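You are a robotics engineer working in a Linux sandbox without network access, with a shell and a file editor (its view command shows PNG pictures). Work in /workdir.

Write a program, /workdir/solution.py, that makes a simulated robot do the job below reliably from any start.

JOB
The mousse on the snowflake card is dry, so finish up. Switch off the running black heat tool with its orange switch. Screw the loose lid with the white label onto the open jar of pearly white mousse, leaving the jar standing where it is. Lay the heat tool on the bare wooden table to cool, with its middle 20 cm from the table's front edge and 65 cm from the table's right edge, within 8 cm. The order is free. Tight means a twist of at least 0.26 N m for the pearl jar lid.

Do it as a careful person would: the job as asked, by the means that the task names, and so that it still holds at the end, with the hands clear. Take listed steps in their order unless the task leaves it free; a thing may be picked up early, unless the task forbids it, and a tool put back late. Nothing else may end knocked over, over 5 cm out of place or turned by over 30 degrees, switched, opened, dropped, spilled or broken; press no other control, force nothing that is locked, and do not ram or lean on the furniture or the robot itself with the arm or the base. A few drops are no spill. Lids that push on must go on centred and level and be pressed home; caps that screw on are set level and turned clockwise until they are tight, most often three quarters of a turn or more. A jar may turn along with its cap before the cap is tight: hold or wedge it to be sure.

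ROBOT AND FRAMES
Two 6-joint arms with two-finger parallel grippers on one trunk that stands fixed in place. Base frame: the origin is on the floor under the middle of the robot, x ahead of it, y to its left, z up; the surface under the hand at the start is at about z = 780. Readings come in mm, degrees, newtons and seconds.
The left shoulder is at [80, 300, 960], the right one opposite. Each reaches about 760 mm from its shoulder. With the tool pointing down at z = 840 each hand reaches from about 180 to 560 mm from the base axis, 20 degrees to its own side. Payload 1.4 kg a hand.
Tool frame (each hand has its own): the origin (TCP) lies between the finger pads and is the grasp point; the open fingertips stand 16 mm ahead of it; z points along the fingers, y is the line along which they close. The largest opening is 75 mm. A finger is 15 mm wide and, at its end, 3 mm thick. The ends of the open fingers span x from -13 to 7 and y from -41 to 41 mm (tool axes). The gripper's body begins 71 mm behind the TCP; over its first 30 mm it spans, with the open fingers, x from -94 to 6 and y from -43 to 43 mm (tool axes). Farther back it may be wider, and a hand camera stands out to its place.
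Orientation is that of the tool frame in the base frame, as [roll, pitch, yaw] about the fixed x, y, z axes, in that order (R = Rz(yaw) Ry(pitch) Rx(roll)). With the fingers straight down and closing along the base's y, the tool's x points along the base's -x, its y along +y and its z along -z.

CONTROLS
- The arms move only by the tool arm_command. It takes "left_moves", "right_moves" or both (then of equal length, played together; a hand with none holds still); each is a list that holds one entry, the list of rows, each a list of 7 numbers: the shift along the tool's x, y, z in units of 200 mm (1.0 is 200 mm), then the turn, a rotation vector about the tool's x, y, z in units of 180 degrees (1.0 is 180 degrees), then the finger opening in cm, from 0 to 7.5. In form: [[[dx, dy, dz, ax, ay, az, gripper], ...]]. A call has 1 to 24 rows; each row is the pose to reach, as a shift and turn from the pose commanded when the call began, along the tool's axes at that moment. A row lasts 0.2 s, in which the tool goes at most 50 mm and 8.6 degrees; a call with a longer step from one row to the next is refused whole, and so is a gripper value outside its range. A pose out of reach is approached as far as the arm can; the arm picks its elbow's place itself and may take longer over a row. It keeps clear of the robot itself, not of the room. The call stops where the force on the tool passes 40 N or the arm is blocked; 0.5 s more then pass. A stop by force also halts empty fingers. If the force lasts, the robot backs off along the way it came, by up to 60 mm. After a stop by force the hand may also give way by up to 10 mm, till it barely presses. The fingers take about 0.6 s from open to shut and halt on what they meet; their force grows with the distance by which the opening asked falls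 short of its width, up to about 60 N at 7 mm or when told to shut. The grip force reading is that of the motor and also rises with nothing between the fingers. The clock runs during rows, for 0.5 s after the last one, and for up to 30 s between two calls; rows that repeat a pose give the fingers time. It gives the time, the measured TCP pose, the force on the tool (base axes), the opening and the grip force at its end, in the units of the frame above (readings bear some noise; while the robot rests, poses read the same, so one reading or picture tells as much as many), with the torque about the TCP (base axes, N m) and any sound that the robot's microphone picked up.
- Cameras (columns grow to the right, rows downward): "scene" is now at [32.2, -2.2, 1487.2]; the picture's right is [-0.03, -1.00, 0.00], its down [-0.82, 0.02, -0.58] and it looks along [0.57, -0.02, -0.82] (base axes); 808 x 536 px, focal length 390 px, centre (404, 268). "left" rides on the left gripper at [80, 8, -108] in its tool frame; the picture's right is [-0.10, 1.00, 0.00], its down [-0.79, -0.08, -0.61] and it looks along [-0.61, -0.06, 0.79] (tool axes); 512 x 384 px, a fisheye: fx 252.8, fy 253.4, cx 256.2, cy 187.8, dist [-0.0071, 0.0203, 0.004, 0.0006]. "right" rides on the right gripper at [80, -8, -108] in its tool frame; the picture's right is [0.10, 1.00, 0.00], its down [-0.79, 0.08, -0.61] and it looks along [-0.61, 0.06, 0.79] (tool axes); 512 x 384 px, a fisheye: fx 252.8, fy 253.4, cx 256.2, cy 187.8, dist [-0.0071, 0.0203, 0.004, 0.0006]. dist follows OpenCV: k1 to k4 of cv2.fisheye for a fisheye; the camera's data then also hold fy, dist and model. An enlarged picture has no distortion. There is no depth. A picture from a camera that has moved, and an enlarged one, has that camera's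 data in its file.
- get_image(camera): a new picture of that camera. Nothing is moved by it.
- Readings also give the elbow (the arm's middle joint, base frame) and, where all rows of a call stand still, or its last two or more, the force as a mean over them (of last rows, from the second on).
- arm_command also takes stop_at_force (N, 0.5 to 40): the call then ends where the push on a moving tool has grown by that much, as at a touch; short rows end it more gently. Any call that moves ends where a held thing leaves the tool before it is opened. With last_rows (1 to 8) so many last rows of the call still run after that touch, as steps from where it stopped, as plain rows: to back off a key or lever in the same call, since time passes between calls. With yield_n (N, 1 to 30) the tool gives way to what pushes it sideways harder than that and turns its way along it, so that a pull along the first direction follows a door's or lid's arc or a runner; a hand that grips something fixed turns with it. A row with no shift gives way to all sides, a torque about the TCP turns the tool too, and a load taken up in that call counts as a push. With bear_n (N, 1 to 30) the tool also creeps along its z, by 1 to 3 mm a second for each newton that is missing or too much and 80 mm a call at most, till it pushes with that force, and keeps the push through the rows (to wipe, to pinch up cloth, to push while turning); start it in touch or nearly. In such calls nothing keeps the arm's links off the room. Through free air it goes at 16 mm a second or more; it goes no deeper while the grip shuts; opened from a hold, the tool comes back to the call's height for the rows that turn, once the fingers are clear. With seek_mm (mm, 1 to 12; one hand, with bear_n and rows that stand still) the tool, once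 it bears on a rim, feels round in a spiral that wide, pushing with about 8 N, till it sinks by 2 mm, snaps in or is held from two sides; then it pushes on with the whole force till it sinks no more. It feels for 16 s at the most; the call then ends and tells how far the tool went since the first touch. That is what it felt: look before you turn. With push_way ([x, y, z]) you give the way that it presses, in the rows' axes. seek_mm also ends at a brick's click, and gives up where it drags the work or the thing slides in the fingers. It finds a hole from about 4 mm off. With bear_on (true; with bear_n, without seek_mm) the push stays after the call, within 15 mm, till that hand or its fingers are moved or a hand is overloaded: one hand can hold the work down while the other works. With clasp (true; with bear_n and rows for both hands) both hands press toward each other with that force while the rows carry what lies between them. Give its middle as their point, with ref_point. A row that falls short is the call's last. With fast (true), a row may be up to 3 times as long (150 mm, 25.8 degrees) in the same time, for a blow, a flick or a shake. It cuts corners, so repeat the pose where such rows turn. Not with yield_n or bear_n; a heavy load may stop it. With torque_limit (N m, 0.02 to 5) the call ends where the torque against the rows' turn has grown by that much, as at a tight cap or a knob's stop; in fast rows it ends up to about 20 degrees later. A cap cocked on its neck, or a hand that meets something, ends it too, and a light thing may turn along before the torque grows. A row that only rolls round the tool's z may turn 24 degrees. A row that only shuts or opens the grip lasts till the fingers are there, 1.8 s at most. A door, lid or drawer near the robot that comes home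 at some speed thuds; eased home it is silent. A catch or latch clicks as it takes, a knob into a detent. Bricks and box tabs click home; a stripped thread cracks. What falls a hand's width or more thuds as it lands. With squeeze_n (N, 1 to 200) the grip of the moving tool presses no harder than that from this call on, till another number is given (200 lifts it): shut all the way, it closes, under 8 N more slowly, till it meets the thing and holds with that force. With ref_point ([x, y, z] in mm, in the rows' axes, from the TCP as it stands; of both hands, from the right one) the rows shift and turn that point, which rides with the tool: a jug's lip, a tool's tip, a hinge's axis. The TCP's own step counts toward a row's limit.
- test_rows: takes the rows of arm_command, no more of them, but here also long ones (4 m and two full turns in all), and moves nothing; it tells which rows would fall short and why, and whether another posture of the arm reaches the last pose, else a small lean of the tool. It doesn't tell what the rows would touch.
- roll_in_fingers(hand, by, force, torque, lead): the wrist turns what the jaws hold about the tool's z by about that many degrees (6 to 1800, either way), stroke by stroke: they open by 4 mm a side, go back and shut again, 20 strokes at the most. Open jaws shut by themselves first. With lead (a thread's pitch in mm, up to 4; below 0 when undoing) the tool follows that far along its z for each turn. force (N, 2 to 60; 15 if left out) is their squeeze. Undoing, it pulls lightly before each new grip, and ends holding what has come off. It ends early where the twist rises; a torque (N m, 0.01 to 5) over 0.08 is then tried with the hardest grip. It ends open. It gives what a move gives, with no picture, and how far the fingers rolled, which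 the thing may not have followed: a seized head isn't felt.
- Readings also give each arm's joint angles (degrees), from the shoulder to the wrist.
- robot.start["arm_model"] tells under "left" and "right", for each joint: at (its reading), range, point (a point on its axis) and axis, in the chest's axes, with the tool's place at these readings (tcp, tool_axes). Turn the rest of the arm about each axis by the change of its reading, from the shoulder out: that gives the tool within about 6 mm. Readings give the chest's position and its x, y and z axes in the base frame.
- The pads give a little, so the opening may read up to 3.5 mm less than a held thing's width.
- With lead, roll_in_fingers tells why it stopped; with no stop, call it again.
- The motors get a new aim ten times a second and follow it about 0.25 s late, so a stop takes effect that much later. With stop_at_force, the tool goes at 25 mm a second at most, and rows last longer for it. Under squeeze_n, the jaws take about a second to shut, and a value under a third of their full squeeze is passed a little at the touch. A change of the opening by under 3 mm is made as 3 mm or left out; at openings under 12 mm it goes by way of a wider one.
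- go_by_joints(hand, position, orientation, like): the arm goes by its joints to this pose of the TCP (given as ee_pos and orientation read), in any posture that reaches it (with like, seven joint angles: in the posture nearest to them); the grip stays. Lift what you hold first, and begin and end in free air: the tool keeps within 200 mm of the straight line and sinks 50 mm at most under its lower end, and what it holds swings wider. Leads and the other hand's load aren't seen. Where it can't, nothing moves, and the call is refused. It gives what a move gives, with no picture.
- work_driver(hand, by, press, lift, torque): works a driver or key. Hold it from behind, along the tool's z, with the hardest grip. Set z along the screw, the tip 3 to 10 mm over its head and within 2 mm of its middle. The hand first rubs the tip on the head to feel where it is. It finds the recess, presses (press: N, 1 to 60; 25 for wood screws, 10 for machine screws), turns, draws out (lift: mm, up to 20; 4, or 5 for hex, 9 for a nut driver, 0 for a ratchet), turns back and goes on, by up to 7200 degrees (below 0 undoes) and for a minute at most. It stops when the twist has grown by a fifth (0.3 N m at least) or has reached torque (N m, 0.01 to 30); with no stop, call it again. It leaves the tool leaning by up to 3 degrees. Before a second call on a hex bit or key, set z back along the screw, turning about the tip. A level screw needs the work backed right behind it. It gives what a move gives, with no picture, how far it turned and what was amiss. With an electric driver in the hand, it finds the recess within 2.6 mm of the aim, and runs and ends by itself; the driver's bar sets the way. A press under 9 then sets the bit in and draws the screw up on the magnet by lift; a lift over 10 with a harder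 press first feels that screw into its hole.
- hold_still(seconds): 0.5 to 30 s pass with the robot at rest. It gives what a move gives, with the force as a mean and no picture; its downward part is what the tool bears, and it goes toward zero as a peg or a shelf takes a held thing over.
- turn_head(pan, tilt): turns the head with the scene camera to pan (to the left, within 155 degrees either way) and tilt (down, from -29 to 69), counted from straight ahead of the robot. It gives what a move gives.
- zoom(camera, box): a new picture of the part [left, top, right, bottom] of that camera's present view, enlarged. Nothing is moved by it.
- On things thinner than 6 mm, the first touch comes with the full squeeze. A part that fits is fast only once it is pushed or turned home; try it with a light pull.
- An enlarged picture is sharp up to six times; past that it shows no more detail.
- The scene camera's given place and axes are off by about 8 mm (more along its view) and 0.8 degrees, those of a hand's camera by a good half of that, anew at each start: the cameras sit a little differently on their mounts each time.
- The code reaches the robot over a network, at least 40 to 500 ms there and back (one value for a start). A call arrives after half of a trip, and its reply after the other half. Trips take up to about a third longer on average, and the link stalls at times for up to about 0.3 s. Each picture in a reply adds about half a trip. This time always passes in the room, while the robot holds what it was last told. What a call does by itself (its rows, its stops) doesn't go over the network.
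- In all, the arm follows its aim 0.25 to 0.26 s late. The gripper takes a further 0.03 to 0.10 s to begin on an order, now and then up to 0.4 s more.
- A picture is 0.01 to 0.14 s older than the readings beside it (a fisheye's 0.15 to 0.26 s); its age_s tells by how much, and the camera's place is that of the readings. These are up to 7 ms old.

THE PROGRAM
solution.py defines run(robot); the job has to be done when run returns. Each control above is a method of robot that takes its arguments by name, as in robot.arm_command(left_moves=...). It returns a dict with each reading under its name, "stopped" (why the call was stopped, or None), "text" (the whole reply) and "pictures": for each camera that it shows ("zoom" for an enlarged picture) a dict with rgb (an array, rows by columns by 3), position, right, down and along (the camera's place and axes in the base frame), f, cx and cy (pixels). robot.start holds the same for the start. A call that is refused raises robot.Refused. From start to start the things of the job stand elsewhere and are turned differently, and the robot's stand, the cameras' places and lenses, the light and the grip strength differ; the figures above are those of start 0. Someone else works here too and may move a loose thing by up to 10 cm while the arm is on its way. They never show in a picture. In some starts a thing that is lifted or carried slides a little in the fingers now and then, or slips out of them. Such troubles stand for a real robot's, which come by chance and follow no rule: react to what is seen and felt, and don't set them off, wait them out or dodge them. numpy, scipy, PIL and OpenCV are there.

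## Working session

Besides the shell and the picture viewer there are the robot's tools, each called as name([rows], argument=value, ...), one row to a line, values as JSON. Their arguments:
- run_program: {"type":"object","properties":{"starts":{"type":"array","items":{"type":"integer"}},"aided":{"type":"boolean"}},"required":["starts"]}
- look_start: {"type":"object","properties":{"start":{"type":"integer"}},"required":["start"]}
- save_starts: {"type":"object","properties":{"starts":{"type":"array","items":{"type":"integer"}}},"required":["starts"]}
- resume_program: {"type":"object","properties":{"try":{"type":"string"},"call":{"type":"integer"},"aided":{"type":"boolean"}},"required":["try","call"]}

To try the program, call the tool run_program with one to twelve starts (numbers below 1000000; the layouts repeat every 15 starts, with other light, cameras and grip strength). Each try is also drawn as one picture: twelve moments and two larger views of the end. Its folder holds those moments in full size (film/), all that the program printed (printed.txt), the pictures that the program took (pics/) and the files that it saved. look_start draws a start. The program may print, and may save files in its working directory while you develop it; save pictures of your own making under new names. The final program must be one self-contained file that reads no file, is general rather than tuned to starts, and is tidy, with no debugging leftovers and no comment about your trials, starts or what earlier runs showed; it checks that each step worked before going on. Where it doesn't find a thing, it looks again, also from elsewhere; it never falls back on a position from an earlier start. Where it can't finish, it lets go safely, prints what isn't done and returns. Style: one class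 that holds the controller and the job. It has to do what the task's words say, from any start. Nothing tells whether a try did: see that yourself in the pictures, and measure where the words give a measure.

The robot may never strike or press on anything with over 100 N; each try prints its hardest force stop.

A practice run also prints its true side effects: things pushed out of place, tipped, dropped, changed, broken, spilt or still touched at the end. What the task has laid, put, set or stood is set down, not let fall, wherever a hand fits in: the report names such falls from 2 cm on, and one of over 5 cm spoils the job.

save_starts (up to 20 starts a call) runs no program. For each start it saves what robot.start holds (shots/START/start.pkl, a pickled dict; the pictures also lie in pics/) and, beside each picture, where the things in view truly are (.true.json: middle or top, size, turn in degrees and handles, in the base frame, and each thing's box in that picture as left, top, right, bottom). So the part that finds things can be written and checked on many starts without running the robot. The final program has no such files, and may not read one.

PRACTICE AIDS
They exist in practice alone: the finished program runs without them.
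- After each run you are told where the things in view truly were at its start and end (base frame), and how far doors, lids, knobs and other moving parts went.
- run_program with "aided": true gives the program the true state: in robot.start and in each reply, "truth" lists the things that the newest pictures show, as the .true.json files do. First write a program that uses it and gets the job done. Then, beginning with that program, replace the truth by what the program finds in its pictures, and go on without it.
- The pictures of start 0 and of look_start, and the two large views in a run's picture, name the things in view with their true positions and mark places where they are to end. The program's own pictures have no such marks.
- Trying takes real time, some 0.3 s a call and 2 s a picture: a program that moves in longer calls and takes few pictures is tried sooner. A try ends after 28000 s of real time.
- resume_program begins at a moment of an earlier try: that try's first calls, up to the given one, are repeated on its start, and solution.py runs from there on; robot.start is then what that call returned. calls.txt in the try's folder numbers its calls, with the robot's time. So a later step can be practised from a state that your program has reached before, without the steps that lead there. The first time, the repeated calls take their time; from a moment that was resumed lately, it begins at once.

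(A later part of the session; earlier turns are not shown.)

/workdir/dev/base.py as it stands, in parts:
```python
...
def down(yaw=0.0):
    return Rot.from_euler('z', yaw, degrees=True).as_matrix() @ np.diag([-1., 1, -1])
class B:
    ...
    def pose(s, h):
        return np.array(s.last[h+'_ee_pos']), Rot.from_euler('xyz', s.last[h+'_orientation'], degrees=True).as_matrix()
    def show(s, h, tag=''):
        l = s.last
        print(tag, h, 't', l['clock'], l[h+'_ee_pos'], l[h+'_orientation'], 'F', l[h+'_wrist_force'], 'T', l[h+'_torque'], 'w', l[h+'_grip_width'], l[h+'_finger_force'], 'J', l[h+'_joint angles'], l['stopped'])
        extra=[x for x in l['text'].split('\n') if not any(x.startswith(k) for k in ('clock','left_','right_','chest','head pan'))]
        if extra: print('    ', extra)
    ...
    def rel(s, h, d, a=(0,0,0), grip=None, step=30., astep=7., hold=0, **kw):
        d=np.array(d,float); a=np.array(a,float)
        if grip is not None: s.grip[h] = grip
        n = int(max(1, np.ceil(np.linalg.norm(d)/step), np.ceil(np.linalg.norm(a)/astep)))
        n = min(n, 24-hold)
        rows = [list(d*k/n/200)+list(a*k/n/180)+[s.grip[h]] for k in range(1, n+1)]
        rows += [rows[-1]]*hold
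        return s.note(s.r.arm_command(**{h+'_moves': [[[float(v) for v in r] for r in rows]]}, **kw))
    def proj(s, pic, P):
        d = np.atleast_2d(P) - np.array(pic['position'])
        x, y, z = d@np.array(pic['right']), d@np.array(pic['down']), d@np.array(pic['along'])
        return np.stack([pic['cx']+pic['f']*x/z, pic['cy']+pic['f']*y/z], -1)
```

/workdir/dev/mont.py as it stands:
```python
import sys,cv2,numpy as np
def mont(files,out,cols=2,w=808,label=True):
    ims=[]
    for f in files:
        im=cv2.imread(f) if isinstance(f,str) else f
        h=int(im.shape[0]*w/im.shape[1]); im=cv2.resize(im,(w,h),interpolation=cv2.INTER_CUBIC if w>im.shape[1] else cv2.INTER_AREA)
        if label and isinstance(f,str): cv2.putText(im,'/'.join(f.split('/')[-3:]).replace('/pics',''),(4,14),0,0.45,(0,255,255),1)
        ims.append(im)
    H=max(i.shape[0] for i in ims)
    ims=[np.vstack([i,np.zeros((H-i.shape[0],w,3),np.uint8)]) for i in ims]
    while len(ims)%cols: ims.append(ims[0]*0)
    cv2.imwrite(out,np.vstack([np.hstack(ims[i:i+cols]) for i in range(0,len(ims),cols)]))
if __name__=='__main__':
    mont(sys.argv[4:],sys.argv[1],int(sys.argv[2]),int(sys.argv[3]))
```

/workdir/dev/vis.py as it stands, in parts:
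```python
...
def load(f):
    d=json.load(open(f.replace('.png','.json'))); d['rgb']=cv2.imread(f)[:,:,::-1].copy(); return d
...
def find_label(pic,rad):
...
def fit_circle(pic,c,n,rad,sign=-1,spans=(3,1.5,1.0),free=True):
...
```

```bash
cd /workdir; cat > dev/e2.py <<'E'
def run(robot):
    b = B(robot); h='left'
    pc, Rc = b.pose(h); data=[]
    def to(p, R, pic=False, tag=''):
        nonlocal pc, Rc
        p=np.array(p,float)
        d = Rc.T@(p-pc); a = Rot.from_matrix(Rc.T@R).as_rotvec(degrees=True)
        rep = b.rel(h, d, a, hold=3); pc, Rc = p, R
        e = dict(tag=tag, pc=pc, Rc=Rc, rep={k:v for k,v in rep.items() if k not in ('pictures','truth')})
        b.show(h, tag)
        if pic:
            z = robot.zoom(camera=h, box=[156, 60, 356, 260]); e['pic']=z['pictures']['zoom']
        data.append(e)
    lid = np.array(b.truth['pearl jar lid']['centre'])
    o = lid+[0,0,50]
    to(o, down(0), True)
    for ax in range(3):
        for k in (1,2,3,4,6,8,12,11,10,8,6,4,2,0,-4,-8,-4,0):
            to(o+np.eye(3)[ax]*k, down(0), k in (12,-8,0), f'ax{ax} {k}')
    for yaw in (-30,-60,-90,-110,-90,-60,-30,0,30,60,80,60,30,0):
        to(o, down(yaw), True, f'yaw {yaw}')
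    for d in ([60,0,0],[60,40,30],[0,0,60],[-20,-30,20],[0,0,0]):
        to(o+d, down(0), True, f'd {d}')
    to(o+[0,0,40], down(80)); 
    sc = robot.start['pictures']['scene']
    u, v = b.proj(sc, o+[0,0,80])[0]; r=70
    robot.zoom(camera='scene', box=[int(u-r), int(v-r), int(u+r), int(v+r)])
    pickle.dump((data,robot.start['arm_model'],robot.start['chest position']), open('data.pkl','wb'))
E
cat dev/base.py dev/e2.py > solution.py
```

```text
(no output)
```

run_program(starts=[0,3], aided=true)

```text
start 0: the program ran to its end; ended at 129 s after 108 calls; force stops 0; side effects: none; picture: runs/003_start0/film.png
truly, at the start (base frame, mm): heat tool switch middle [567.0, -103.0, 841.0], turned to 14.0 degrees (shut 0.0, open 14.0); pearl mousse jar middle [322.0, 6.0, 795.0], turned 79.0 degrees; heat tool middle [591.0, -78.0, 813.0], turned 45.0 degrees; craft table middle [652.0, 0.0, 390.0], turned -90.0 degrees; pearl jar lid middle [390.0, 160.0, 787.0], turned -90.0 degrees; craft spatula middle [350.0, 404.0, 786.0], turned -90.0 degrees; plain teal card middle [545.0, 385.0, 780.0], its own corners [[486.0, 451.0, 780.0], [496.0, 311.0, 780.0], [604.0, 319.0, 780.0], [594.0, 459.0, 780.0]], 100% lying open; heat tool cord middle [605.0, -409.0, 788.0]; right tape strip middle [633.0, -132.0, 789.0], turned -90.0 degrees; wire stand middle [632.0, -102.0, 813.0], turned to 0.0 degrees (shut 0.0, open 65.0); white card middle [680.0, 390.0, 780.0], its own corners [[632.0, 464.0, 780.0], [620.0, 325.0, 780.0], [728.0, 316.0, 780.0], [740.0, 455.0, 780.0]], 100% lying open; snowflake stencil middle [627.0, -57.0, 787.0], turned -84.0 degrees; left tape strip middle [593.0, 4.0, 789.0], turned -90.0 degrees; heat tool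 plug middle [630.0, -575.0, 828.0], turned -90.0 degrees; teal snowflake card middle [662.0, 46.0, 787.0], its own corners [[575.0, 62.0, 787.0], [668.0, -43.0, 788.0], [748.0, 29.0, 787.0], [656.0, 134.0, 787.0]], 100% lying open; far tape strip middle [713.0, -35.0, 789.0], turned -90.0 degrees
truly, at the end (base frame, mm): heat tool switch middle [567.0, -103.0, 841.0], turned to 14.0 degrees (shut 0.0, open 14.0); pearl mousse jar middle [322.0, 6.0, 795.0], turned 79.0 degrees; heat tool middle [591.0, -78.0, 813.0], turned 45.0 degrees; craft table middle [652.0, 0.0, 390.0], turned -90.0 degrees; pearl jar lid middle [390.0, 160.0, 787.0], turned -90.0 degrees; heat tool cord middle [605.0, -409.0, 788.0]; left tape strip middle [593.0, 4.0, 789.0], turned -90.0 degrees; plain teal card middle [545.0, 385.0, 780.0], its own corners [[486.0, 451.0, 780.0], [496.0, 311.0, 780.0], [604.0, 319.0, 780.0], [594.0, 459.0, 780.0]], 100% lying open; craft spatula middle [350.0, 404.0, 786.0], turned -90.0 degrees; right tape strip middle [633.0, -132.0, 789.0], turned -90.0 degrees; teal snowflake card middle [662.0, 46.0, 787.0], its own corners [[575.0, 62.0, 787.0], [668.0, -43.0, 788.0], [748.0, 29.0, 787.0], [656.0, 134.0, 787.0]], 100% lying open; wire stand middle [632.0, -102.0, 813.0], turned to 0.0 degrees (shut 0.0, open 65.0); snowflake stencil middle [627.0, -57.0, 787.0], turned -84.0 degrees; glass craft mat middle [683.0, -9.0, 783.0], turned -90.0 degrees; heat tool plug middle [630.0, -575.0, 828.0], turned -90.0 degrees; white card middle [680.0, 390.0, 780.0], its own corners [[632.0, 464.0, 780.0], [620.0, 325.0, 780.0], [728.0, 316.0, 780.0], [740.0, 455.0, 780.0]], 100% lying open
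truly, parts that move: heat tool switch turns from 0 (shut) to 14 (open) degrees: 14 at the start, 14 to 14 on the way, 14 at the end; wire stand turns from 0 (shut) to 65 (open) degrees: 0 at the start, 0 to 0 on the way, 0 at the end
, 90.0, 75.7] None
     ["left joints allow a turn about the tool's z of: [200.0, -40.0]"]
yaw 80 left t 108.6 [388.5, 159.3, 833.7] [179.4, 0.1, -100.5] F [3.2, -1.2, -0.5] T [0.02, 0.03, -0.04] w 75.1 0.2 J [16.2, 25.4, 0.0, 107.9, 47.3, 90.1, 95.7] None
     ["left joints allow a turn about the tool's z of: [220.0, -20.0]"]
yaw 60 left t 110.6 [389.3, 160.2, 838.2] [-179.9, 0.0, -119.8] F [-3.1, -0.5, -0.4] T [0.0, -0.05, 0.04] w 75.1 0.1 J [16.1, 27.3, 0.0, 103.9, 48.7, 90.0, 76.3] None
     ["left joints allow a turn about the tool's z of: [200.0, -40.0]"]
yaw 30 left t 113.0 [390.0, 162.5, 839.3] [-179.8, 0.1, -149.6] F [-4.5, 1.6, 0.4] T [0.02, -0.03, 0.03] w 75.1 0.1 J [17.4, 31.0, 0.0, 97.8, 51.0, 90.0, 47.8] None
     ["left joints allow a turn about the tool's z of: [170.0, -70.0]"]
yaw 0 left t 115.5 [389.3, 160.8, 839.1] [-179.9, 0.3, -179.4] F [-3.6, 2.0, 0.5] T [-0.03, -0.02, 0.01] w 75.1 0.2 J [20.4, 33.5, 0.0, 93.8, 52.4, 90.0, 20.9] None
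     ["left joints allow a turn about the tool's z of: [140.0, -100.0]"]
d [60, 0, 0] left t 117.3 [450.0, 159.6, 840.6] [-179.8, 0.8, -179.7] F [-6.3, 2.3, 0.1] T [-0.02, -0.04, 0.01] w 75.1 0.1 J [17.9, 45.5, 0.0, 72.8, 60.9, 90.0, 18.2] None
     ["left joints allow a turn about the tool's z of: [140.0, -100.0]"]
d [60, 40, 30] left t 119.2 [450.9, 200.3, 863.3] [179.9, 0.1, -179.7] F [3.9, -2.1, 0.4] T [0.04, -0.05, 0.0] w 75.1 0.0 J [12.9, 42.6, 0.0, 72.8, 64.5, 90.1, 13.2] None
     ["left joints allow a turn about the tool's z of: [130.0, -100.0]"]
d [0, 0, 60] left t 121.2 [390.6, 159.7, 895.0] [179.8, -0.4, -180.0] F [4.6, -1.4, -0.3] T [0.01, 0.01, -0.04] w 75.1 0.0 J [20.5, 30.8, 0.0, 84.9, 64.8, 90.0, 20.5] None
     ["left joints allow a turn about the tool's z of: [140.0, -100.0]"]
d [-20, -30, 20] left t 123.1 [371.5, 129.7, 860.6] [-179.8, 0.2, -180.0] F [1.3, -0.1, 1.5] T [-0.03, 0.02, -0.06] w 75.1 0.1 J [25.6, 30.9, 0.0, 92.7, 56.1, 89.9, 25.5] None
     ["left joints allow a turn about the tool's z of: [150.0, -90.0]"]
d [0, 0, 0] left t 124.9 [389.6, 157.6, 841.4] [-179.9, 0.4, -179.7] F [-1.2, 0.6, 0.3] T [-0.02, 0.05, 0.04] w 75.1 0.1 J [20.8, 33.5, 0.0, 93.1, 53.0, 90.0, 21.1] None
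     ["left joints allow a turn about the tool's z of: [140.0, -100.0]"]
 left t 128.7 [390.3, 158.9, 874.1] [179.5, 0.1, -100.4] F [2.2, -0.6, -0.8] T [-0.01, -0.02, 0.0] w 75.1 0.1 J [16.1, 21.9, 0.0, 102.9, 55.7, 90.0, 95.7] None
     ["left joints allow a turn about the tool's z of: [220.0, -20.0]"]

start 3: the program ran to its end; ended at 121 s after 108 calls; force stops 0; side effects: none; picture: runs/003_start3/film.png
truly, at the start (base frame, mm): heat tool switch middle [617.0, -103.0, 841.0], turned to 14.0 degrees (shut 0.0, open 14.0); pearl mousse jar middle [405.0, 23.0, 795.0], turned 52.0 degrees; heat tool middle [641.0, -78.0, 813.0], turned 45.0 degrees; craft table middle [702.0, 0.0, 390.0], turned -90.0 degrees; craft spatula middle [400.0, 404.0, 786.0], turned -90.0 degrees; pearl jar lid middle [440.0, 160.0, 787.0], turned -90.0 degrees; plain teal card middle [595.0, 385.0, 780.0], its own corners [[536.0, 451.0, 780.0], [546.0, 311.0, 780.0], [654.0, 319.0, 780.0], [644.0, 459.0, 780.0]], 100% lying open; heat tool cord middle [655.0, -409.0, 788.0]; right tape strip middle [683.0, -132.0, 789.0], turned -90.0 degrees; wire stand middle [682.0, -102.0, 813.0], turned to 0.0 degrees (shut 0.0, open 65.0); white card middle [730.0, 390.0, 780.0], its own corners [[682.0, 464.0, 780.0], [670.0, 325.0, 780.0], [778.0, 316.0, 780.0], [790.0, 455.0, 780.0]], 100% lying open; snowflake stencil middle [677.0, -57.0, 787.0], turned -84.0 degrees; left tape strip middle [643.0, 4.0, 789.0], turned -90.0 degrees; heat tool plug middle [680.0, -575.0, 828.0], turned -90.0 degrees; teal snowflake card middle [712.0, 46.0, 787.0], its own corners [[625.0, 62.0, 787.0], [718.0, -43.0, 788.0], [798.0, 29.0, 787.0], [706.0, 134.0, 787.0]],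 100% lying open
truly, at the end (base frame, mm): heat tool switch middle [617.0, -103.0, 841.0], turned to 14.0 degrees (shut 0.0, open 14.0); pearl mousse jar middle [405.0, 23.0, 795.0], turned 52.0 degrees; heat tool middle [641.0, -78.0, 813.0], turned 45.0 degrees; craft table middle [702.0, 0.0, 390.0], turned -90.0 degrees; pearl jar lid middle [440.0, 160.0, 787.0], turned -90.0 degrees; left tape strip middle [643.0, 4.0, 789.0], turned -90.0 degrees; plain teal card middle [595.0, 385.0, 780.0], its own corners [[536.0, 451.0, 780.0], [546.0, 311.0, 780.0], [654.0, 319.0, 780.0], [644.0, 459.0, 780.0]], 100% lying open; craft spatula middle [400.0, 404.0, 786.0], turned -90.0 degrees; heat tool cord middle [655.0, -409.0, 788.0]; teal snowflake card middle [712.0, 46.0, 787.0], its own corners [[625.0, 62.0, 787.0], [718.0, -43.0, 788.0], [798.0, 29.0, 787.0], [706.0, 134.0, 787.0]], 100% lying open; snowflake stencil middle [677.0, -57.0, 787.0], turned -84.0 degrees; right tape strip middle [683.0, -132.0, 789.0], turned -90.0 degrees; glass craft mat middle [733.0, -9.0, 783.0], turned -90.0 degrees; wire stand middle [682.0, -102.0, 813.0], turned to 0.0 degrees (shut 0.0, open 65.0); white card middle [730.0, 390.0, 780.0], its own corners [[682.0, 464.0, 780.0], [670.0, 325.0, 780.0], [778.0, 316.0, 780.0], [790.0, 455.0, 780.0]], 100% lying open; far tape strip middle [763.0, -35.0, 789.0], turned -90.0 degrees
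truly, parts that move: heat tool switch turns from 0 (shut) to 14 (open) degrees: 14 at the start, 14 to 14 on the way, 14 at the end; wire stand turns from 0 (shut) to 65 (open) degrees: 0 at the start, 0 to 0 on the way, 0 at the end
4.7, 90.0, 73.7] None
     ["left joints allow a turn about the tool's z of: [200.0, -40.0]"]
yaw 80 left t 102.1 [438.2, 159.1, 832.6] [179.3, 0.0, -100.5] F [2.6, -0.9, -1.0] T [0.01, -0.02, -0.03] w 74.9 0.0 J [14.2, 34.9, 0.0, 93.1, 52.6, 90.0, 93.7] None
     ["left joints allow a turn about the tool's z of: [220.0, -20.0]"]
yaw 60 left t 104.0 [439.0, 160.3, 838.3] [-179.8, 0.0, -119.8] F [-4.0, 0.9, 0.2] T [-0.02, -0.04, 0.06] w 74.9 0.0 J [14.2, 36.8, 0.0, 88.5, 54.5, 90.0, 74.4] None
     ["left joints allow a turn about the tool's z of: [200.0, -40.0]"]
yaw 30 left t 106.3 [440.0, 161.9, 839.5] [-179.8, 0.2, -149.5] F [-5.3, 0.9, 0.2] T [-0.02, -0.03, 0.03] w 74.9 0.1 J [15.5, 41.0, 0.0, 81.0, 57.7, 90.0, 46.0] None
     ["left joints allow a turn about the tool's z of: [170.0, -70.0]"]
yaw 0 left t 108.6 [439.8, 161.6, 839.4] [-179.9, 0.2, -179.3] F [-4.5, 1.5, -0.2] T [-0.02, -0.02, 0.02] w 74.9 0.1 J [18.0, 43.8, 0.0, 76.3, 59.7, 90.0, 18.7] None
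     ["left joints allow a turn about the tool's z of: [140.0, -100.0]"]
d [60, 0, 0] left t 110.3 [499.2, 158.3, 840.2] [-179.8, 0.5, -179.7] F [-7.8, 1.5, -0.1] T [0.0, -0.01, 0.06] w 74.9 0.0 J [16.3, 60.2, 0.0, 45.8, 73.4, 90.0, 16.6] None
     ["left joints allow a turn about the tool's z of: [140.0, -100.0]"]
d [60, 40, 30] left t 111.9 [498.6, 199.9, 860.3] [179.8, -0.7, -179.6] F [6.8, -1.5, 0.4] T [-0.01, 0.04, 0.06] w 74.9 0.0 J [11.7, 58.0, 0.0, 45.7, 77.0, 90.0, 12.1] None
     ["left joints allow a turn about the tool's z of: [130.0, -110.0]"]
d [0, 0, 60] left t 113.8 [440.7, 162.2, 892.0] [179.8, -0.6, -180.0] F [6.3, -1.4, 0.2] T [0.0, 0.05, -0.06] w 74.9 0.1 J [18.0, 42.4, 0.0, 66.6, 71.7, 90.0, 18.0] None
     ["left joints allow a turn about the tool's z of: [140.0, -100.0]"]
d [-20, -30, 20] left t 115.5 [421.0, 131.4, 853.8] [179.9, -0.4, -179.9] F [3.1, -0.6, -0.3] T [0.07, 0.01, -0.04] w 74.9 0.0 J [22.6, 41.9, 0.0, 76.3, 62.3, 89.9, 22.7] None
     ["left joints allow a turn about the tool's z of: [140.0, -90.0]"]
d [0, 0, 0] left t 117.2 [439.6, 159.3, 839.3] [-180.0, 0.1, 180.0] F [-3.8, 1.6, -0.3] T [-0.02, 0.01, 0.05] w 74.9 0.0 J [18.4, 44.1, 0.0, 75.8, 60.0, 90.0, 18.4] None
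     ["left joints allow a turn about the tool's z of: [140.0, -100.0]"]
 left t 120.9 [438.8, 158.6, 873.0] [179.5, 0.0, -100.5] F [2.6, -0.3, -0.9] T [0.0, 0.0, -0.02] w 74.9 0.0 J [14.2, 31.8, 0.0, 88.4, 60.3, 90.0, 93.7] None
     ["left joints allow a turn about the tool's z of: [220.0, -20.0]"]
```

```bash
cd /workdir; ls runs/003_start0 | head; cat > /tmp/a.py <<'E'
import sys; sys.path.insert(0,'/workdir/dev')
from vis import *; from kin import *; import pickle
np.set_printoptions(precision=2,suppress=True,linewidth=200)
for s in (0,3):
    data,am,ch=pickle.load(open(f'runs/003_start{s}/data.pkl','rb'))
    k=Kin(am['left'],np.array(ch)); E=[];TT=[]
    for e in data:
        r=e['rep']; q=np.array(r['left_joint angles'])[IDX]
        p=np.array(r['left_ee_pos']);R=Rot.from_euler('xyz',r['left_orientation'],degrees=True).as_matrix()
        qm,_=k.ik(p,R,q); qc,_=k.ik(e['pc'],e['Rc'],q); J=k.fk(q,True)[2]
        tau=J.T@np.r_[np.array(r.get('left_mean force',r['left_wrist_force']))/1000,r['left_torque']]
        E.append(qc-qm);TT.append(tau)
        if s==0 and (e['tag'][:3] in('ax0','ax2','yaw')): print(e['tag'].ljust(8),p-e['pc'],qc-qm,tau)
    E=np.array(E);TT=np.array(TT)
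    print([np.polyfit(E[:,j],TT[:,j],1) for j in range(6)]); print(E.min(0),E.max(0))
E
python3 /tmp/a.py
```

```text
calls.txt
data.pkl
film
film.png
pics
printed.txt
solution.py
ax0 1    [-2.5  1.1  2.4] [ 0.23  0.72 -0.63 -0.11  0.54  0.43] [-0.02  0.52  1.68  1.23 -0.01 -0.11]
ax0 2    [-1.8  0.5  2.6] [ 0.19  0.77 -0.62  0.06  0.56  0.39] [-0.07  0.51  1.6   1.16  0.02 -0.12]
ax0 3    [-2.2  0.2  1.6] [ 0.15  0.65 -0.69  0.16  0.6   0.34] [-0.12  0.44  1.46  1.11  0.03 -0.07]
ax0 4    [-1.1  0.1  1.7] [ 0.17  0.62 -0.59  0.27  0.53  0.27] [ 0.11  0.56  1.63  1.17 -0.06 -0.09]
ax0 6    [-0.3 -0.9  2.6] [ 0.06  0.56 -0.25  0.08  0.49  0.16] [ 0.02  0.66  1.97  1.41 -0.02 -0.12]
ax0 8    [-0.8 -1.3  2.8] [ 0.02  0.68 -0.4   0.15  0.59  0.12] [ 0.08  0.55  1.63  1.16 -0.05 -0.08]
ax0 12   [-0.6 -1.9  2.3] [-0.08  0.53 -0.28  0.15  0.5  -0.08] [ 0.19  0.68  1.85  1.27 -0.09 -0.05]
ax0 11   [ 0.5 -1.9  2.3] [-0.02  0.32  0.07  0.    0.5  -0.03] [ 0.22  0.52  1.42  1.   -0.08 -0.05]
ax0 10   [ 1.6 -2.   2.3] [ 0.01  0.09  0.44 -0.14  0.5   0.01] [ 0.13 -0.18 -0.27 -0.15 -0.09  0.01]
ax0 8    [ 1.1 -1.1  0.9] [ 0.13 -0.24  0.58 -0.36  0.54  0.13] [ 0.02 -0.44 -1.06 -0.71 -0.04  0.05]
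ax0 6    [ 0.  -0.9 -1.4] [ 0.11 -0.6   0.53 -0.36  0.58  0.21] [-0.07 -0.44 -1.32 -0.94 -0.01  0.03]
ax0 4    [-1.3  0.1 -3.4] [ 0.14 -0.77  0.27 -0.27  0.5   0.25] [-0.21 -0.4  -1.77 -1.39  0.03  0.05]
ax0 2    [-1.2  0.1 -3.5] [ 0.16 -0.89  0.41 -0.39  0.53  0.27] [-0.2  -0.4  -1.9  -1.51  0.03  0.06]
ax0 0    [-0.9  0.3 -3.7] [ 0.19 -0.86  0.33 -0.24  0.5   0.29] [-0.01 -0.32 -1.73 -1.39 -0.02  0.03]
ax0 -4   [-0.4  0.  -3.9] [ 0.19 -1.08  0.61 -0.39  0.54  0.3 ] [-0.21 -0.34 -1.61 -1.25  0.03  0.03]
ax0 -8   [-1.3  0.9 -3.9] [ 0.27 -0.86  0.22 -0.23  0.54  0.38] [-0.28 -0.42 -1.7  -1.27  0.08  0.02]
ax0 -4   [-1.9  0.1 -2.5] [ 0.15 -0.17 -0.44  0.28  0.55  0.15] [ 0.05  0.57  1.37  0.89 -0.03 -0.07]
ax0 0    [-0.6 -1.5  1.2] [-0.03  0.46 -0.43  0.36  0.49 -0.03] [ 0.1   0.59  1.79  1.27 -0.07 -0.07]
ax2 1    [ 1.8 -2.4  0.8] [-0.   -0.17  0.5  -0.02  0.53 -0.1 ] [ 0.17 -0.24 -0.34 -0.17 -0.16  0.07]
ax2 2    [ 1.5 -2.4 -0.1] [-0.06 -0.22  0.36  0.13  0.43 -0.16] [ 0.08 -0.15 -0.34 -0.25 -0.1   0.06]
ax2 3    [ 1.1 -2.3 -1.1] [-0.05 -0.31  0.24  0.25  0.47 -0.15] [-0.07 -0.07 -0.59 -0.52 -0.02  0.07]
ax2 4    [ 0.4 -2.1 -1.9] [-0.07 -0.44  0.21  0.18  0.44 -0.17] [ 0.24  0.07 -0.47 -0.52 -0.15  0.09]
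ax2 6    [-0.4 -1.8 -3.9] [-0.04 -0.61 -0.05  0.42  0.52 -0.14] [ 0.05  0.13 -0.33 -0.44 -0.05  0.03]
ax2 8    [-2.1 -1.  -5.1] [-0.03 -0.73 -0.22  0.27  0.47 -0.13] [ 0.08  0.41 -0.05 -0.34 -0.08  0.01]
ax2 12   [-3.4 -0.5 -6.6] [-0.05 -0.97 -0.28  0.13  0.42 -0.15] [ 0.16  0.64  0.14 -0.31 -0.09  0.04]
ax2 11   [-3.2 -0.6 -5.5] [-0.02 -0.9  -0.13 -0.06  0.52 -0.11] [ 0.04  0.67  0.56  0.09 -0.05  0.01]
ax2 10   [-3.  -0.6 -4.5] [-0.02 -0.77 -0.08 -0.15  0.48 -0.12] [ 0.02  0.36 -0.04 -0.3  -0.07  0.06]
ax2 8    [-2.4 -0.8 -2.7] [-0.03 -0.66  0.21 -0.45  0.45 -0.13] [ 0.05 -0.15 -0.74 -0.59 -0.11  0.07]
ax2 6    [-1.2 -1.2 -1.2] [-0.03 -0.5   0.38 -0.47  0.43 -0.13] [ 0.05 -0.18 -0.47 -0.31 -0.1   0.01]
ax2 4    [ 0.3 -1.6  0.5] [ 0.01 -0.26  0.49 -0.37  0.48 -0.09] [ 0.11 -0.42 -0.83 -0.48 -0.07  0.04]
ax2 2    [ 0.2 -1.6  1.6] [ 0.01 -0.15  0.58 -0.57  0.48 -0.1 ] [ 0.03 -0.5  -0.87 -0.47 -0.1   0.1 ]
ax2 0    [ 1.6 -2.   3.1] [ 0.    0.07  0.68 -0.47  0.43 -0.1 ] [ 0.15 -0.5  -0.43 -0.06 -0.09  0.02]
ax2 -4   [ 1.9 -2.   4.9] [ 0.03  0.38  0.65 -0.53  0.46 -0.07] [ 0.08 -0.68 -0.6  -0.12 -0.13  0.04]
ax2 -8   [ 2.  -2.   5.6] [ 0.02  0.52  0.61 -0.54  0.42 -0.08] [ 0.15 -0.43 -0.08  0.23 -0.14 -0.  ]
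ax2 -4   [ 1.6 -2.   1.9] [ 0.01  0.17  0.25  0.07  0.46 -0.09] [-0.03  0.16  0.44  0.31 -0.03 -0.  ]
ax2 0    [-1.  -1.1 -1.6] [-0.01 -0.28 -0.01  0.03  0.42 -0.11] [ 0.15  0.57  0.74  0.32 -0.07  0.  ]
yaw -30  [0.5 1.5 0.8] [ 0.31  0.27 -0.21  0.14  0.02 -0.39] [-0.2  -0.17 -0.17 -0.06  0.11  0.03]
yaw -60  [-0.9  1.5 -3.5] [ 0.24 -0.67  0.13 -0.15  0.15 -0.17] [ 0.07 -0.21 -1.46 -1.24 -0.01 -0.07]
yaw -90  [-0.3  0.3 -3.6] [ 0.06 -0.91  0.46 -0.23  0.04 -0.44] [-0.12  0.02 -0.77 -0.72  0.01 -0.09]
yaw -110 [-0.4  1.5 -3. ] [ 0.25 -0.83  0.51 -0.47  0.14 -0.44] [ 0.05 -0.38 -1.66 -1.19  0.07 -0.19]
yaw -90  [-0.3 -1.7  1.6] [-0.22  0.31 -0.04  0.01  0.08 -0.03] [-0.06  0.6   1.75  1.18 -0.07  0.17]
yaw -60  [ 0.7 -0.6  2.5] [-0.03  0.35  0.11 -0.16  0.08  0.27] [-0.06  0.28  0.97  0.7   0.01  0.05]
yaw -30  [-0.8  0.6  1.9] [ 0.04  0.54 -0.39  0.03  0.12  0.44] [ 0.05  0.58  1.88  1.38 -0.    0.01]
yaw 0    [ 1.4 -1.2  1. ] [-0.11 -0.07  0.4  -0.07  0.12  0.59] [ 0.09 -0.37 -0.82 -0.52 -0.06 -0.01]
yaw 30   [-1.2 -1.  -3.3] [-0.21 -1.06  0.74 -0.67  0.04  0.2 ] [ 0.03 -0.44 -1.6  -1.17 -0.02  0.11]
yaw 60   [-1.  -0.7 -3.3] [-0.18 -1.03  0.72 -0.6  -0.03  0.42] [ 0.05 -0.35 -1.55 -1.13 -0.07  0.22]
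yaw 80   [-1.5 -0.7 -3.3] [-0.19 -0.66  0.16 -0.1  -0.04  0.31] [-0.02 -0.35 -1.53 -1.08 -0.03  0.16]
yaw 60   [-0.7  0.2  1.2] [ 0.02  0.37 -0.26 -0.01  0.02 -0.18] [ 0.29  0.41  1.66  1.17 -0.06 -0.17]
yaw 30   [0.  2.5 2.3] [ 0.41  0.59 -0.35 -0.02  0.06  0.01] [ 0.03  0.58  1.9   1.35  0.08 -0.16]
yaw 0    [-0.7  0.8  2.1] [ 0.13  0.7  -0.56  0.18 -0.01 -0.47] [-0.22  0.37  1.19  0.85  0.1  -0.08]
[array([-0.41,  0.04]), array([0.39, 0.09]), array([-2.33,  0.22]), array([1.59, 0.16]), array([-0.1, -0. ]), array([-0.05, -0.  ])]
[-0.33 -1.08 -0.99 -0.67 -0.12 -0.63] [0.41 1.11 0.74 0.7  0.6  0.59]
[array([-0.61,  0.05]), array([0.62, 0.16]), array([-2.69,  0.24]), array([2.72, 0.32]), array([-0.09, -0.02]), array([-0.02,  0.01])]
[-0.26 -1.15 -1.38 -0.59 -0.06 -0.47] [0.32 1.14 0.77 0.77 0.47 0.56]
```

```bash
cd /workdir; cat > /tmp/a.py <<'E'
import sys; sys.path.insert(0,'/workdir/dev')
from vis import *; from kin import *; import pickle
np.set_printoptions(precision=1,suppress=True,linewidth=200)
for s,L in ((0,[390,160,793.5]),(3,[440,160,793.5])):
    data,am,ch=pickle.load(open(f'runs/003_start{s}/data.pkl','rb'))
    out=[]
    for e in data:
        if 'pic' not in e: continue
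        p=e['pic']; c=find_label(p,29.2)
        if c is None: print(e['tag'],None); continue
        c,n,r,ok=fit_circle(p,c,[0,0,1],29.2)
        print(e['tag'].ljust(18),c-L,np.degrees(n[:2]),round(r,3),round(ok,2))
E
python3 /tmp/a.py; ls runs/003_start0/pics | tail -2; python3 dev/mont.py /tmp/m.png 2 600 $(ls runs/003_start0/pics/*zoom.png | tail -1) $(ls runs/003_start3/pics/*zoom.png | tail -1)
```

```text
                   [-3.8 -3.8  2.1] [-0.1  1.7] 0.01 1.0
ax0 12             [-3.5 -1.5  2.1] [-0.   1.6] 0.014 1.0
ax0 0              [-3.8 -3.9  2.5] [-0.1  1.7] 0.012 1.0
ax0 -8             [-3.9 -4.2  2.5] [-0.1  1.7] 0.013 1.0
ax0 0              [-4. -3.  2.] [-0.   1.7] 0.012 1.0
ax1 12             [-3.4 -2.3  2.6] [-0.1  1.7] 0.012 1.0
ax1 0              [-4.2 -3.9  2.2] [-0.   1.6] 0.014 1.0
ax1 -8             [-4.2 -4.1  2. ] [0.  1.7] 0.013 1.0
ax1 0              [-3.2 -2.2  2. ] [-0.1  1.7] 0.011 1.0
ax2 12             [-3.7 -2.4  2.6] [-0.   1.7] 0.011 1.0
ax2 0              [-3.1 -2.4  2.1] [-0.1  1.7] 0.011 1.0
ax2 -8             [-3.  -2.1  1.8] [-0.1  1.6] 0.011 1.0
ax2 0              [-3.6 -2.4  2.3] [-0.   1.6] 0.013 1.0
yaw -30            [-4.  -3.6  1.9] [0.1 1.7] 0.013 1.0
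yaw -60            [-3.  -2.6  1.7] [0.1 1.6] 0.014 1.0
yaw -90            [-2.3 -3.2  1.8] [0.2 1.4] 0.012 0.97
yaw -110           [-1.7 -4.   1.6] [0.1 1.4] 0.012 1.0
yaw -90            [-1.8 -1.6  1.3] [0.2 1.3] 0.012 0.98
yaw -60            [-2.4 -1.6  1.2] [0.1 1.5] 0.014 1.0
yaw -30            [-3.2 -1.7  1.5] [0.1 1.7] 0.015 1.0
yaw 0              [-3.6 -2.4  2.1] [0.  1.7] 0.012 1.0
yaw 30             [-2.9 -3.2  3.1] [-0.2  1.8] 0.015 1.0
yaw 60             [-2.  -4.2  3.4] [-0.4  1.8] 0.013 1.0
yaw 80             [-1.5 -4.5  3.6] [-0.5  1.7] 0.011 0.98
yaw 60             [-2.6 -4.4  3. ] [-0.3  1.7] 0.013 1.0
yaw 30             [-4.1 -5.1  2.6] [-0.1  1.8] 0.015 1.0
yaw 0              [-4.2 -4.1  2.2] [-0.   1.7] 0.013 1.0
d [60, 0, 0] None
d [60, 40, 30] None
d [0, 0, 60]       [-4.1 -5.   2.6] [-0.   1.7] 0.015 1.0
d [-20, -30, 20]   [-3.3 -5.7  1.6] [0.1 1.8] 0.015 0.98
d [0, 0, 0]        [-3.3 -2.7  2. ] [-0.1  1.7] 0.011 1.0
                   [4.4 2.8 5.9] [-0.2  0.8] 0.014 1.0
ax0 12             [5.4 5.2 5.7] [-0.2  0.8] 0.014 1.0
ax0 0              [5.  2.5 6.2] [-0.3  1. ] 0.015 1.0
ax0 -8             [4.6 1.7 6.1] [-0.3  1. ] 0.014 1.0
ax0 0              [4.6 2.9 5.8] [-0.2  0.8] 0.013 1.0
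ax1 12             [4.8 4.4 6.1] [-0.3  0.9] 0.013 1.0
ax1 0              [4.3 2.6 5.9] [-0.2  0.8] 0.014 1.0
ax1 -8             [4.9 2.4 5.7] [-0.2  0.9] 0.014 1.0
ax1 0              [5.7 4.3 5.8] [-0.2  0.9] 0.012 1.0
ax2 12             [5.2 4.2 6.1] [-0.2  0.9] 0.014 1.0
ax2 0              [5.6 4.1 5.7] [-0.3  0.9] 0.015 1.0
ax2 -8             [5.6 4.2 5.7] [-0.2  0.9] 0.013 1.0
ax2 0              [5.4 4.1 5.9] [-0.2  0.9] 0.013 1.0
yaw -30            [ 7.7 -1.1  5.6] [-0.2  1.1] 0.014 1.0
yaw -60            [ 8.5 -6.2  5.8] [-0.   1.3] 0.015 0.98
yaw -90            [  7.3 -10.6   5.3] [0.1 1.3] 0.015 0.98
yaw -110           [  5.1 -12.6   5.2] [0.3 1.3] 0.016 1.0
yaw -90            [ 7.9 -8.8  5. ] [0.2 1.2] 0.014 0.96
yaw -60            [ 9.3 -4.4  5.1] [0.  1.2] 0.015 1.0
yaw -30            [8.6 0.6 5.5] [-0.1  1.1] 0.015 1.0
yaw 0              [5.6 4.2 6. ] [-0.2  1. ] 0.013 1.0
yaw 30             [0.9 5.3 6.3] [-0.2  0.8] 0.016 1.0
yaw 60             [-3.8  4.5  6.5] [-0.1  0.7] 0.014 1.0
yaw 80             [-6.5  2.5  6.3] [0.1 0.6] 0.016 0.99
yaw 60             [-4.2  4.1  5.9] [0.  0.6] 0.014 1.0
yaw 30             [-0.5  3.6  6. ] [-0.1  0.7] 0.013 1.0
yaw 0              [4.1 2.3 5.8] [-0.2  0.9] 0.014 1.0
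d [60, 0, 0] None
d [60, 40, 30] None
d [0, 0, 60]       [4.8 1.  5.9] [-0.2  1. ] 0.015 1.0
d [-20, -30, 20]   [6.3 0.6 5.7] [-0.2  1. ] 0.017 0.94
d [0, 0, 0]        [5.4 3.9 5.9] [-0.2  0.9] 0.013 1.0
129_zoom.json
129_zoom.png
```

View /tmp/m.png

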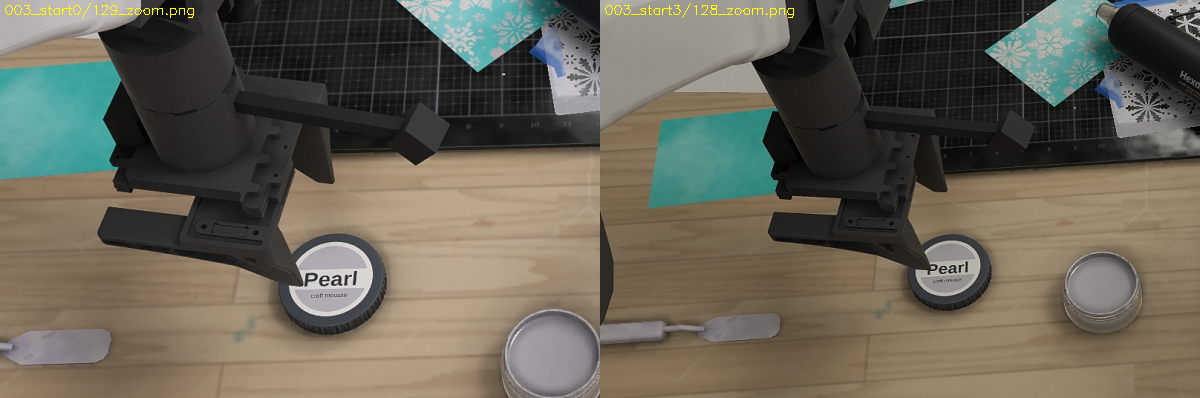

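```bash
cd /workdir; mkdir -p src; cat > src/00_head.py <<'E'
"""Switch off the heat tool, screw the lid onto the mousse jar and lay the heat tool down to cool.

Lengths are in mm and angles in degrees. A pose is a position and a rotation matrix in the base frame.
"""
import cv2
import numpy as np
from scipy.ndimage import gaussian_filter, gaussian_filter1d, map_coordinates
from scipy.optimize import least_squares
from scipy.spatial.transform import Rotation

X, Y, Z = np.eye(3)
TABLE_Z = 780.0
OPEN = 7.5
JOINTS = [0, 1, 3, 4, 5, 6]
DEAD_BAND = np.array([0.2, 0.7, 0.45, 0.3, 0.25, 0.35])


def unit(v):
    return v / np.linalg.norm(v, axis=-1, keepdims=True)


def turn(axis, degrees):
    return Rotation.from_rotvec(np.asarray(axis, float) * degrees, degrees=True).as_matrix()


def rotvec(R):
    return Rotation.from_matrix(R).as_rotvec(degrees=True)


def heading(v):
    return np.degrees(np.arctan2(v[1], v[0]))


def pointing(yaw, lean=0.0):
    """Fingers down, closing across the heading yaw, their tips leaning out along it."""
    return turn(Z, yaw) @ turn(Y, -lean) @ np.diag([-1.0, 1.0, -1.0])


def camera_axes(pic):
    return Rotation.from_matrix(np.array([pic["right"], pic["down"], pic["along"]]).T).as_matrix()


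def project(pic, points):
    """Pixels of points in the base frame."""
    c = (np.asarray(points, float) - pic["position"]) @ camera_axes(pic)
    xy = c[..., :2] / np.maximum(c[..., 2:], 1e-3)
    if pic.get("model") == "fisheye":
        r = np.linalg.norm(xy, axis=-1, keepdims=True) + 1e-9
        angle = np.arctan(r)
        xy = xy / r * angle * np.polyval([*pic["dist"][::-1], 1.0], angle ** 2)
    return xy * [pic["f"], pic.get("fy", pic["f"])] + [pic["cx"], pic["cy"]]


def rays(pic, pixels):
    """Directions of pixels of a picture without distortion."""
    xy = (np.asarray(pixels, float) - [pic["cx"], pic["cy"]]) / pic["f"]
    return np.concatenate([xy, np.ones_like(xy[..., :1])], -1) @ camera_axes(pic).T


def on_plane(pic, pixels, point, normal=Z):
    d = rays(pic, pixels)
    eye = np.asarray(pic["position"], float)
    return eye + d * (((point - eye) @ normal) / (d @ normal))[..., None]


def sample(image, pixels):
    return map_coordinates(image, [pixels[..., 1] - 0.5, pixels[..., 0] - 0.5], order=1, mode="nearest")

E
cat > src/10_arm.py <<'E'

class Unfinished(Exception):
    """A step of the job could not be done."""


class CraftJob:
    def __init__(self, robot):
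        self.robot = robot
        self.state = dict(robot.start)
        self.views = dict(robot.start["pictures"])
        self.chain = {hand: self.read_chain(hand) for hand in ("left", "right")}
        self.slack = {hand: np.zeros(6) for hand in self.chain}
        self.grip = {hand: OPEN for hand in self.chain}
        self.home = {hand: self.pose(hand) for hand in self.chain}
        self.mounts = {hand: self.read_mount(hand) for hand in self.chain}

    # ---------------------------------------------------------------- kinematics

    def read_chain(self, hand):
        model, chest = self.state["arm_model"][hand], np.array(self.state["chest position"])
        chain = {key: np.array(model[key], float)[JOINTS] for key in ("at", "range", "point", "axis")}
        chain.update(point=chain["point"] + chest, axis=unit(chain["axis"]), tcp=np.array(model["tcp"]) + chest,
                     tool=Rotation.from_matrix(np.array(model["tool_axes"]).T).as_matrix())
        return chain

    def read_mount(self, hand):
        (p, R), pic = self.pose(hand), self.views[hand]
        return (pic["position"] - p) @ R, R.T @ camera_axes(pic)

    def forward(self, hand, q):
        """Tool pose and Jacobian at these joint angles."""
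        chain, R, t, axes, points = self.chain[hand], np.eye(3), np.zeros(3), [], []
        for axis, point, angle in zip(chain["axis"], chain["point"], np.radians(q - chain["at"])):
            axes.append(R @ axis)
            points.append(R @ point + t)
            step = cv2.Rodrigues(axis * angle)[0]
            t, R = t + R @ (point - step @ point), R @ step
        p = R @ chain["tcp"] + t
        return p, R @ chain["tool"], np.vstack([np.cross(axes, p - np.array(points)).T, 200 * np.array(axes).T])

    def inverse(self, hand, p, R, q):
        """Joint angles near q for this pose, and by how much they miss it."""
        for _ in range(40):
            p_now, R_now, J = self.forward(hand, q)
            error = np.r_[p - p_now, 200 * np.radians(rotvec(R @ R_now.T))]
            if np.linalg.norm(error) < 0.01:
                break
            step = np.degrees(np.linalg.solve(J.T @ J + 4 * np.eye(6), J.T @ error))
            q = q + step / max(1.0, np.abs(step).max() / 15)
        return q, np.linalg.norm(error)

    def reaches(self, hand, p, R, margin=4.0):
        chain = self.chain[hand]
        q, miss = self.inverse(hand, p, R, chain["at"])
        inside = np.all((q > chain["range"][:, 0] + margin) & (q < chain["range"][:, 1] - margin))
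        return miss < 0.5 and inside and q[2] > 24 + margin

    def pose(self, hand):
        return (np.array(self.state[hand + "_ee_pos"], float),
                Rotation.from_euler("xyz", self.state[hand + "_orientation"], degrees=True).as_matrix())

    def joints(self, hand):
        return self.inverse(hand, *self.pose(hand), np.array(self.state[hand + "_joint angles"])[JOINTS])[0]

    def width(self, hand):
        return self.state[hand + "_grip_width"]

    # ---------------------------------------------------------------- motion

    def take(self, reply):
        self.state.update(reply)
        return reply

    def send(self, hand, steps, **options):
        """One call. Each step is a shift in mm and a turn in degrees, in the tool's axes."""
        rows = [[*(np.asarray(shift) / 200).tolist(), *(np.asarray(angle) / 180).tolist(), float(self.grip[hand])]
                for shift, angle in steps]
        return self.take(self.robot.arm_command(**{hand + "_moves": [rows]}, **options))

    def follow(self, hand, poses, rest=1, **options):
        """Lead the tool through poses, aiming each joint ahead by its dead band. False if it was stopped."""
        for first in range(0, len(poses), 20):
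            q, slack = self.joints(hand), self.slack[hand]
            p0, R0, _ = self.forward(hand, q + slack)
            steps = []
            for p, R in poses[first:first + 20]:
                ahead = self.inverse(hand, p, R, q)[0]
                slack = np.clip(slack + 12 * (ahead - q), -DEAD_BAND, DEAD_BAND)
                q = ahead
                p1, R1, _ = self.forward(hand, q + slack)
                steps.append(((p1 - p0) @ R0, rotvec(R0.T @ R1)))
            reply = self.send(hand, steps + steps[-1:] * rest, **options)
            if reply["stopped"]:
                self.slack[hand] = np.zeros(6)
                return False
            self.slack[hand] = np.clip(q + slack - self.joints(hand), -DEAD_BAND, DEAD_BAND)
        return True

    def move(self, hand, p, R=None, pace=25.0, **options):
        """Go straight to a pose, at most pace mm a row."""
        p0, R0 = self.pose(hand)
        angle = np.zeros(3) if R is None else rotvec(R @ R0.T)
        count = int(max(np.linalg.norm(p - p0) / pace, np.linalg.norm(angle) / 6.0)) + 1
        shares = np.arange(1, count + 1) / count
        return self.follow(hand, [(p0 + s * (p - p0), turn(angle, s) @ R0) for s in shares], **options)

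    def settle(self, hand, p, R, within=1.0, tries=4, pace=25.0):
        """Go to a pose and correct till the readings agree with it."""
        for _ in range(tries):
            if not self.move(hand, p, R, pace):
                return False
            p_now, R_now = self.pose(hand)
            if np.linalg.norm(p - p_now) < within and np.linalg.norm(rotvec(R @ R_now.T)) < max(within, 0.7):
                break
        return True

    def set_grip(self, hand, opening, **options):
        self.grip[hand] = opening
        self.send(hand, [(np.zeros(3), np.zeros(3))] * 2, **options)
        return self.width(hand)

    # ---------------------------------------------------------------- pictures

    def view(self, camera):
        """The data of a camera as it now stands."""
        if camera == "scene":
            return self.views[camera]
        (p, R), (place, axes) = self.pose(camera), self.mounts[camera]
        right, down, along = (R @ axes).T
        return {**self.views[camera], "position": p + R @ place, "right": right, "down": down, "along": along}

    def turn_head(self, pan, tilt):
        self.take(self.robot.turn_head(pan=float(pan), tilt=float(tilt)))
        return self.survey()

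    def survey(self):
        self.views["scene"] = self.robot.get_image(camera="scene")["pictures"]["scene"]
        return self.views["scene"]

    def zoom(self, camera, point, radius):
        """An enlarged picture of what lies within radius of a point."""
        view = self.view(camera)
        rows, columns = view["rgb"].shape[:2]
        half = min(view["f"] * np.arctan(radius / np.linalg.norm(point - view["position"])), rows / 2 - 1)
        u, v = np.clip(project(view, point), half, [columns - half, rows - half])
        box = [int(round(edge)) for edge in (u - half, v - half, u + half, v + half)]
        return self.robot.zoom(camera=camera, box=box)["pictures"]["zoom"]
E
cat > dev/dbg.py <<'E'

import pickle
np.set_printoptions(precision=1, suppress=True, linewidth=200)
class Dev(CraftJob):
    def __init__(s, robot):
        s.truth = {}; s.data = []; super().__init__(robot); s.note(robot.start)
    def note(s, rep):
        t = rep.get('truth')
        if t:
            for x in (t['things'] if isinstance(t, dict) else t): s.truth[x['name']] = x
    def take(s, rep):
        s.note(rep); return super().take(rep)
    def T(s, n): return np.array(s.truth[n]['centre'], float)
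    def show(s, h, tag=''):
        l = s.state
        print(tag, h[0], 't', l['clock'], l[h+'_ee_pos'], l[h+'_orientation'], 'F', l[h+'_wrist_force'], 'T', l[h+'_torque'], 'w', l[h+'_grip_width'], l[h+'_finger_force'], 'j6', l[h+'_joint angles'][6], l['stopped'] or '')
        extra=[x for x in l['text'].split('\n') if not any(x.startswith(k) for k in ('clock','left_','right_','chest','head pan','left joints','right joints'))]
        if extra: print('    ', extra)
    def keep(s, tag, pic, **kw):
        s.data.append(dict(tag=tag, pic=pic, poses={h: s.pose(h) for h in s.chain}, width={h: s.width(h) for h in s.chain}, truth=dict(s.truth), **kw)); return pic
    def dump(s): pickle.dump(s.data, open('data.pkl', 'wb'))
E
cat > dev/e3.py <<'E'
def run(robot):
    j = Dev(robot)
    lid, jar, tool, sw = (j.T(n) for n in ('pearl jar lid','pearl mousse jar','heat tool','heat tool switch'))
    j.keep('head0', j.turn_head(0, 55))
    j.keep('s_lid', j.zoom('scene', lid, 65)); j.keep('s_jar', j.zoom('scene', jar, 65)); j.keep('s_tool', j.zoom('scene', tool, 140)); j.keep('s_sw', j.zoom('scene', sw, 70))
    j.keep('head1', j.turn_head(-55, 45))
    j.turn_head(0, 55)
    for h in ('left','right'):
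        j.settle(h, np.array([300., 260 if h=='left' else -260, 880]), pointing(0), 3)
        p,R = j.pose(h)
        j.keep(h+'_tips', j.zoom(h, p+R@[5,0,16], 55))
    h='left'
    for nm, c in (('lid', lid), ('jar', jar)):
        yaw = heading(c-[60,300,0])
        for dz in (70, 50):
            t = c+[0,0,dz]
            for k in range(3):
                j.move(h, t, pointing(yaw)); print(nm, dz, k, j.pose(h)[0]-t, rotvec(j.pose(h)[1]@pointing(yaw).T))
            j.keep(f'{nm}{dz}', j.zoom(h, c, 60))
    j.move(h, j.pose(h)[0]+50*Z); j.move(h, *j.home[h])
    h='right'
    for lean in range(15, 50, 2):
        if all(j.reaches(h, sw+[0,0,dz], pointing(45, lean)) for dz in (10,60)): break
    print('lean', lean)
    R = pointing(45, lean); a = np.array([1,1,0])/2**.5
    j.move(h, np.array([400,-250,920.]), R)
    j.settle(h, sw+[0,0,70]-a*30, R, 2); j.show(h)
    j.keep('r_tool', j.zoom(h, sw, 100)); j.keep('r_sw', j.zoom(h, sw, 45))
    j.set_grip(h, 0); j.settle(h, sw+[0,0,35]-a*15, R, 2); j.show(h)
    j.keep('r_sw2', j.zoom(h, sw, 45)); j.keep('s_sw2', j.zoom('scene', sw, 70))
    j.dump()
E
cat > dev/mk.sh <<'E'
#!/bin/bash
cd /workdir; cat src/[0-8]*.py dev/dbg.py "$@" > solution.py; python3 -m py_compile solution.py
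E
chmod +x dev/mk.sh; dev/mk.sh dev/e3.py
```

```text
(no output)
```

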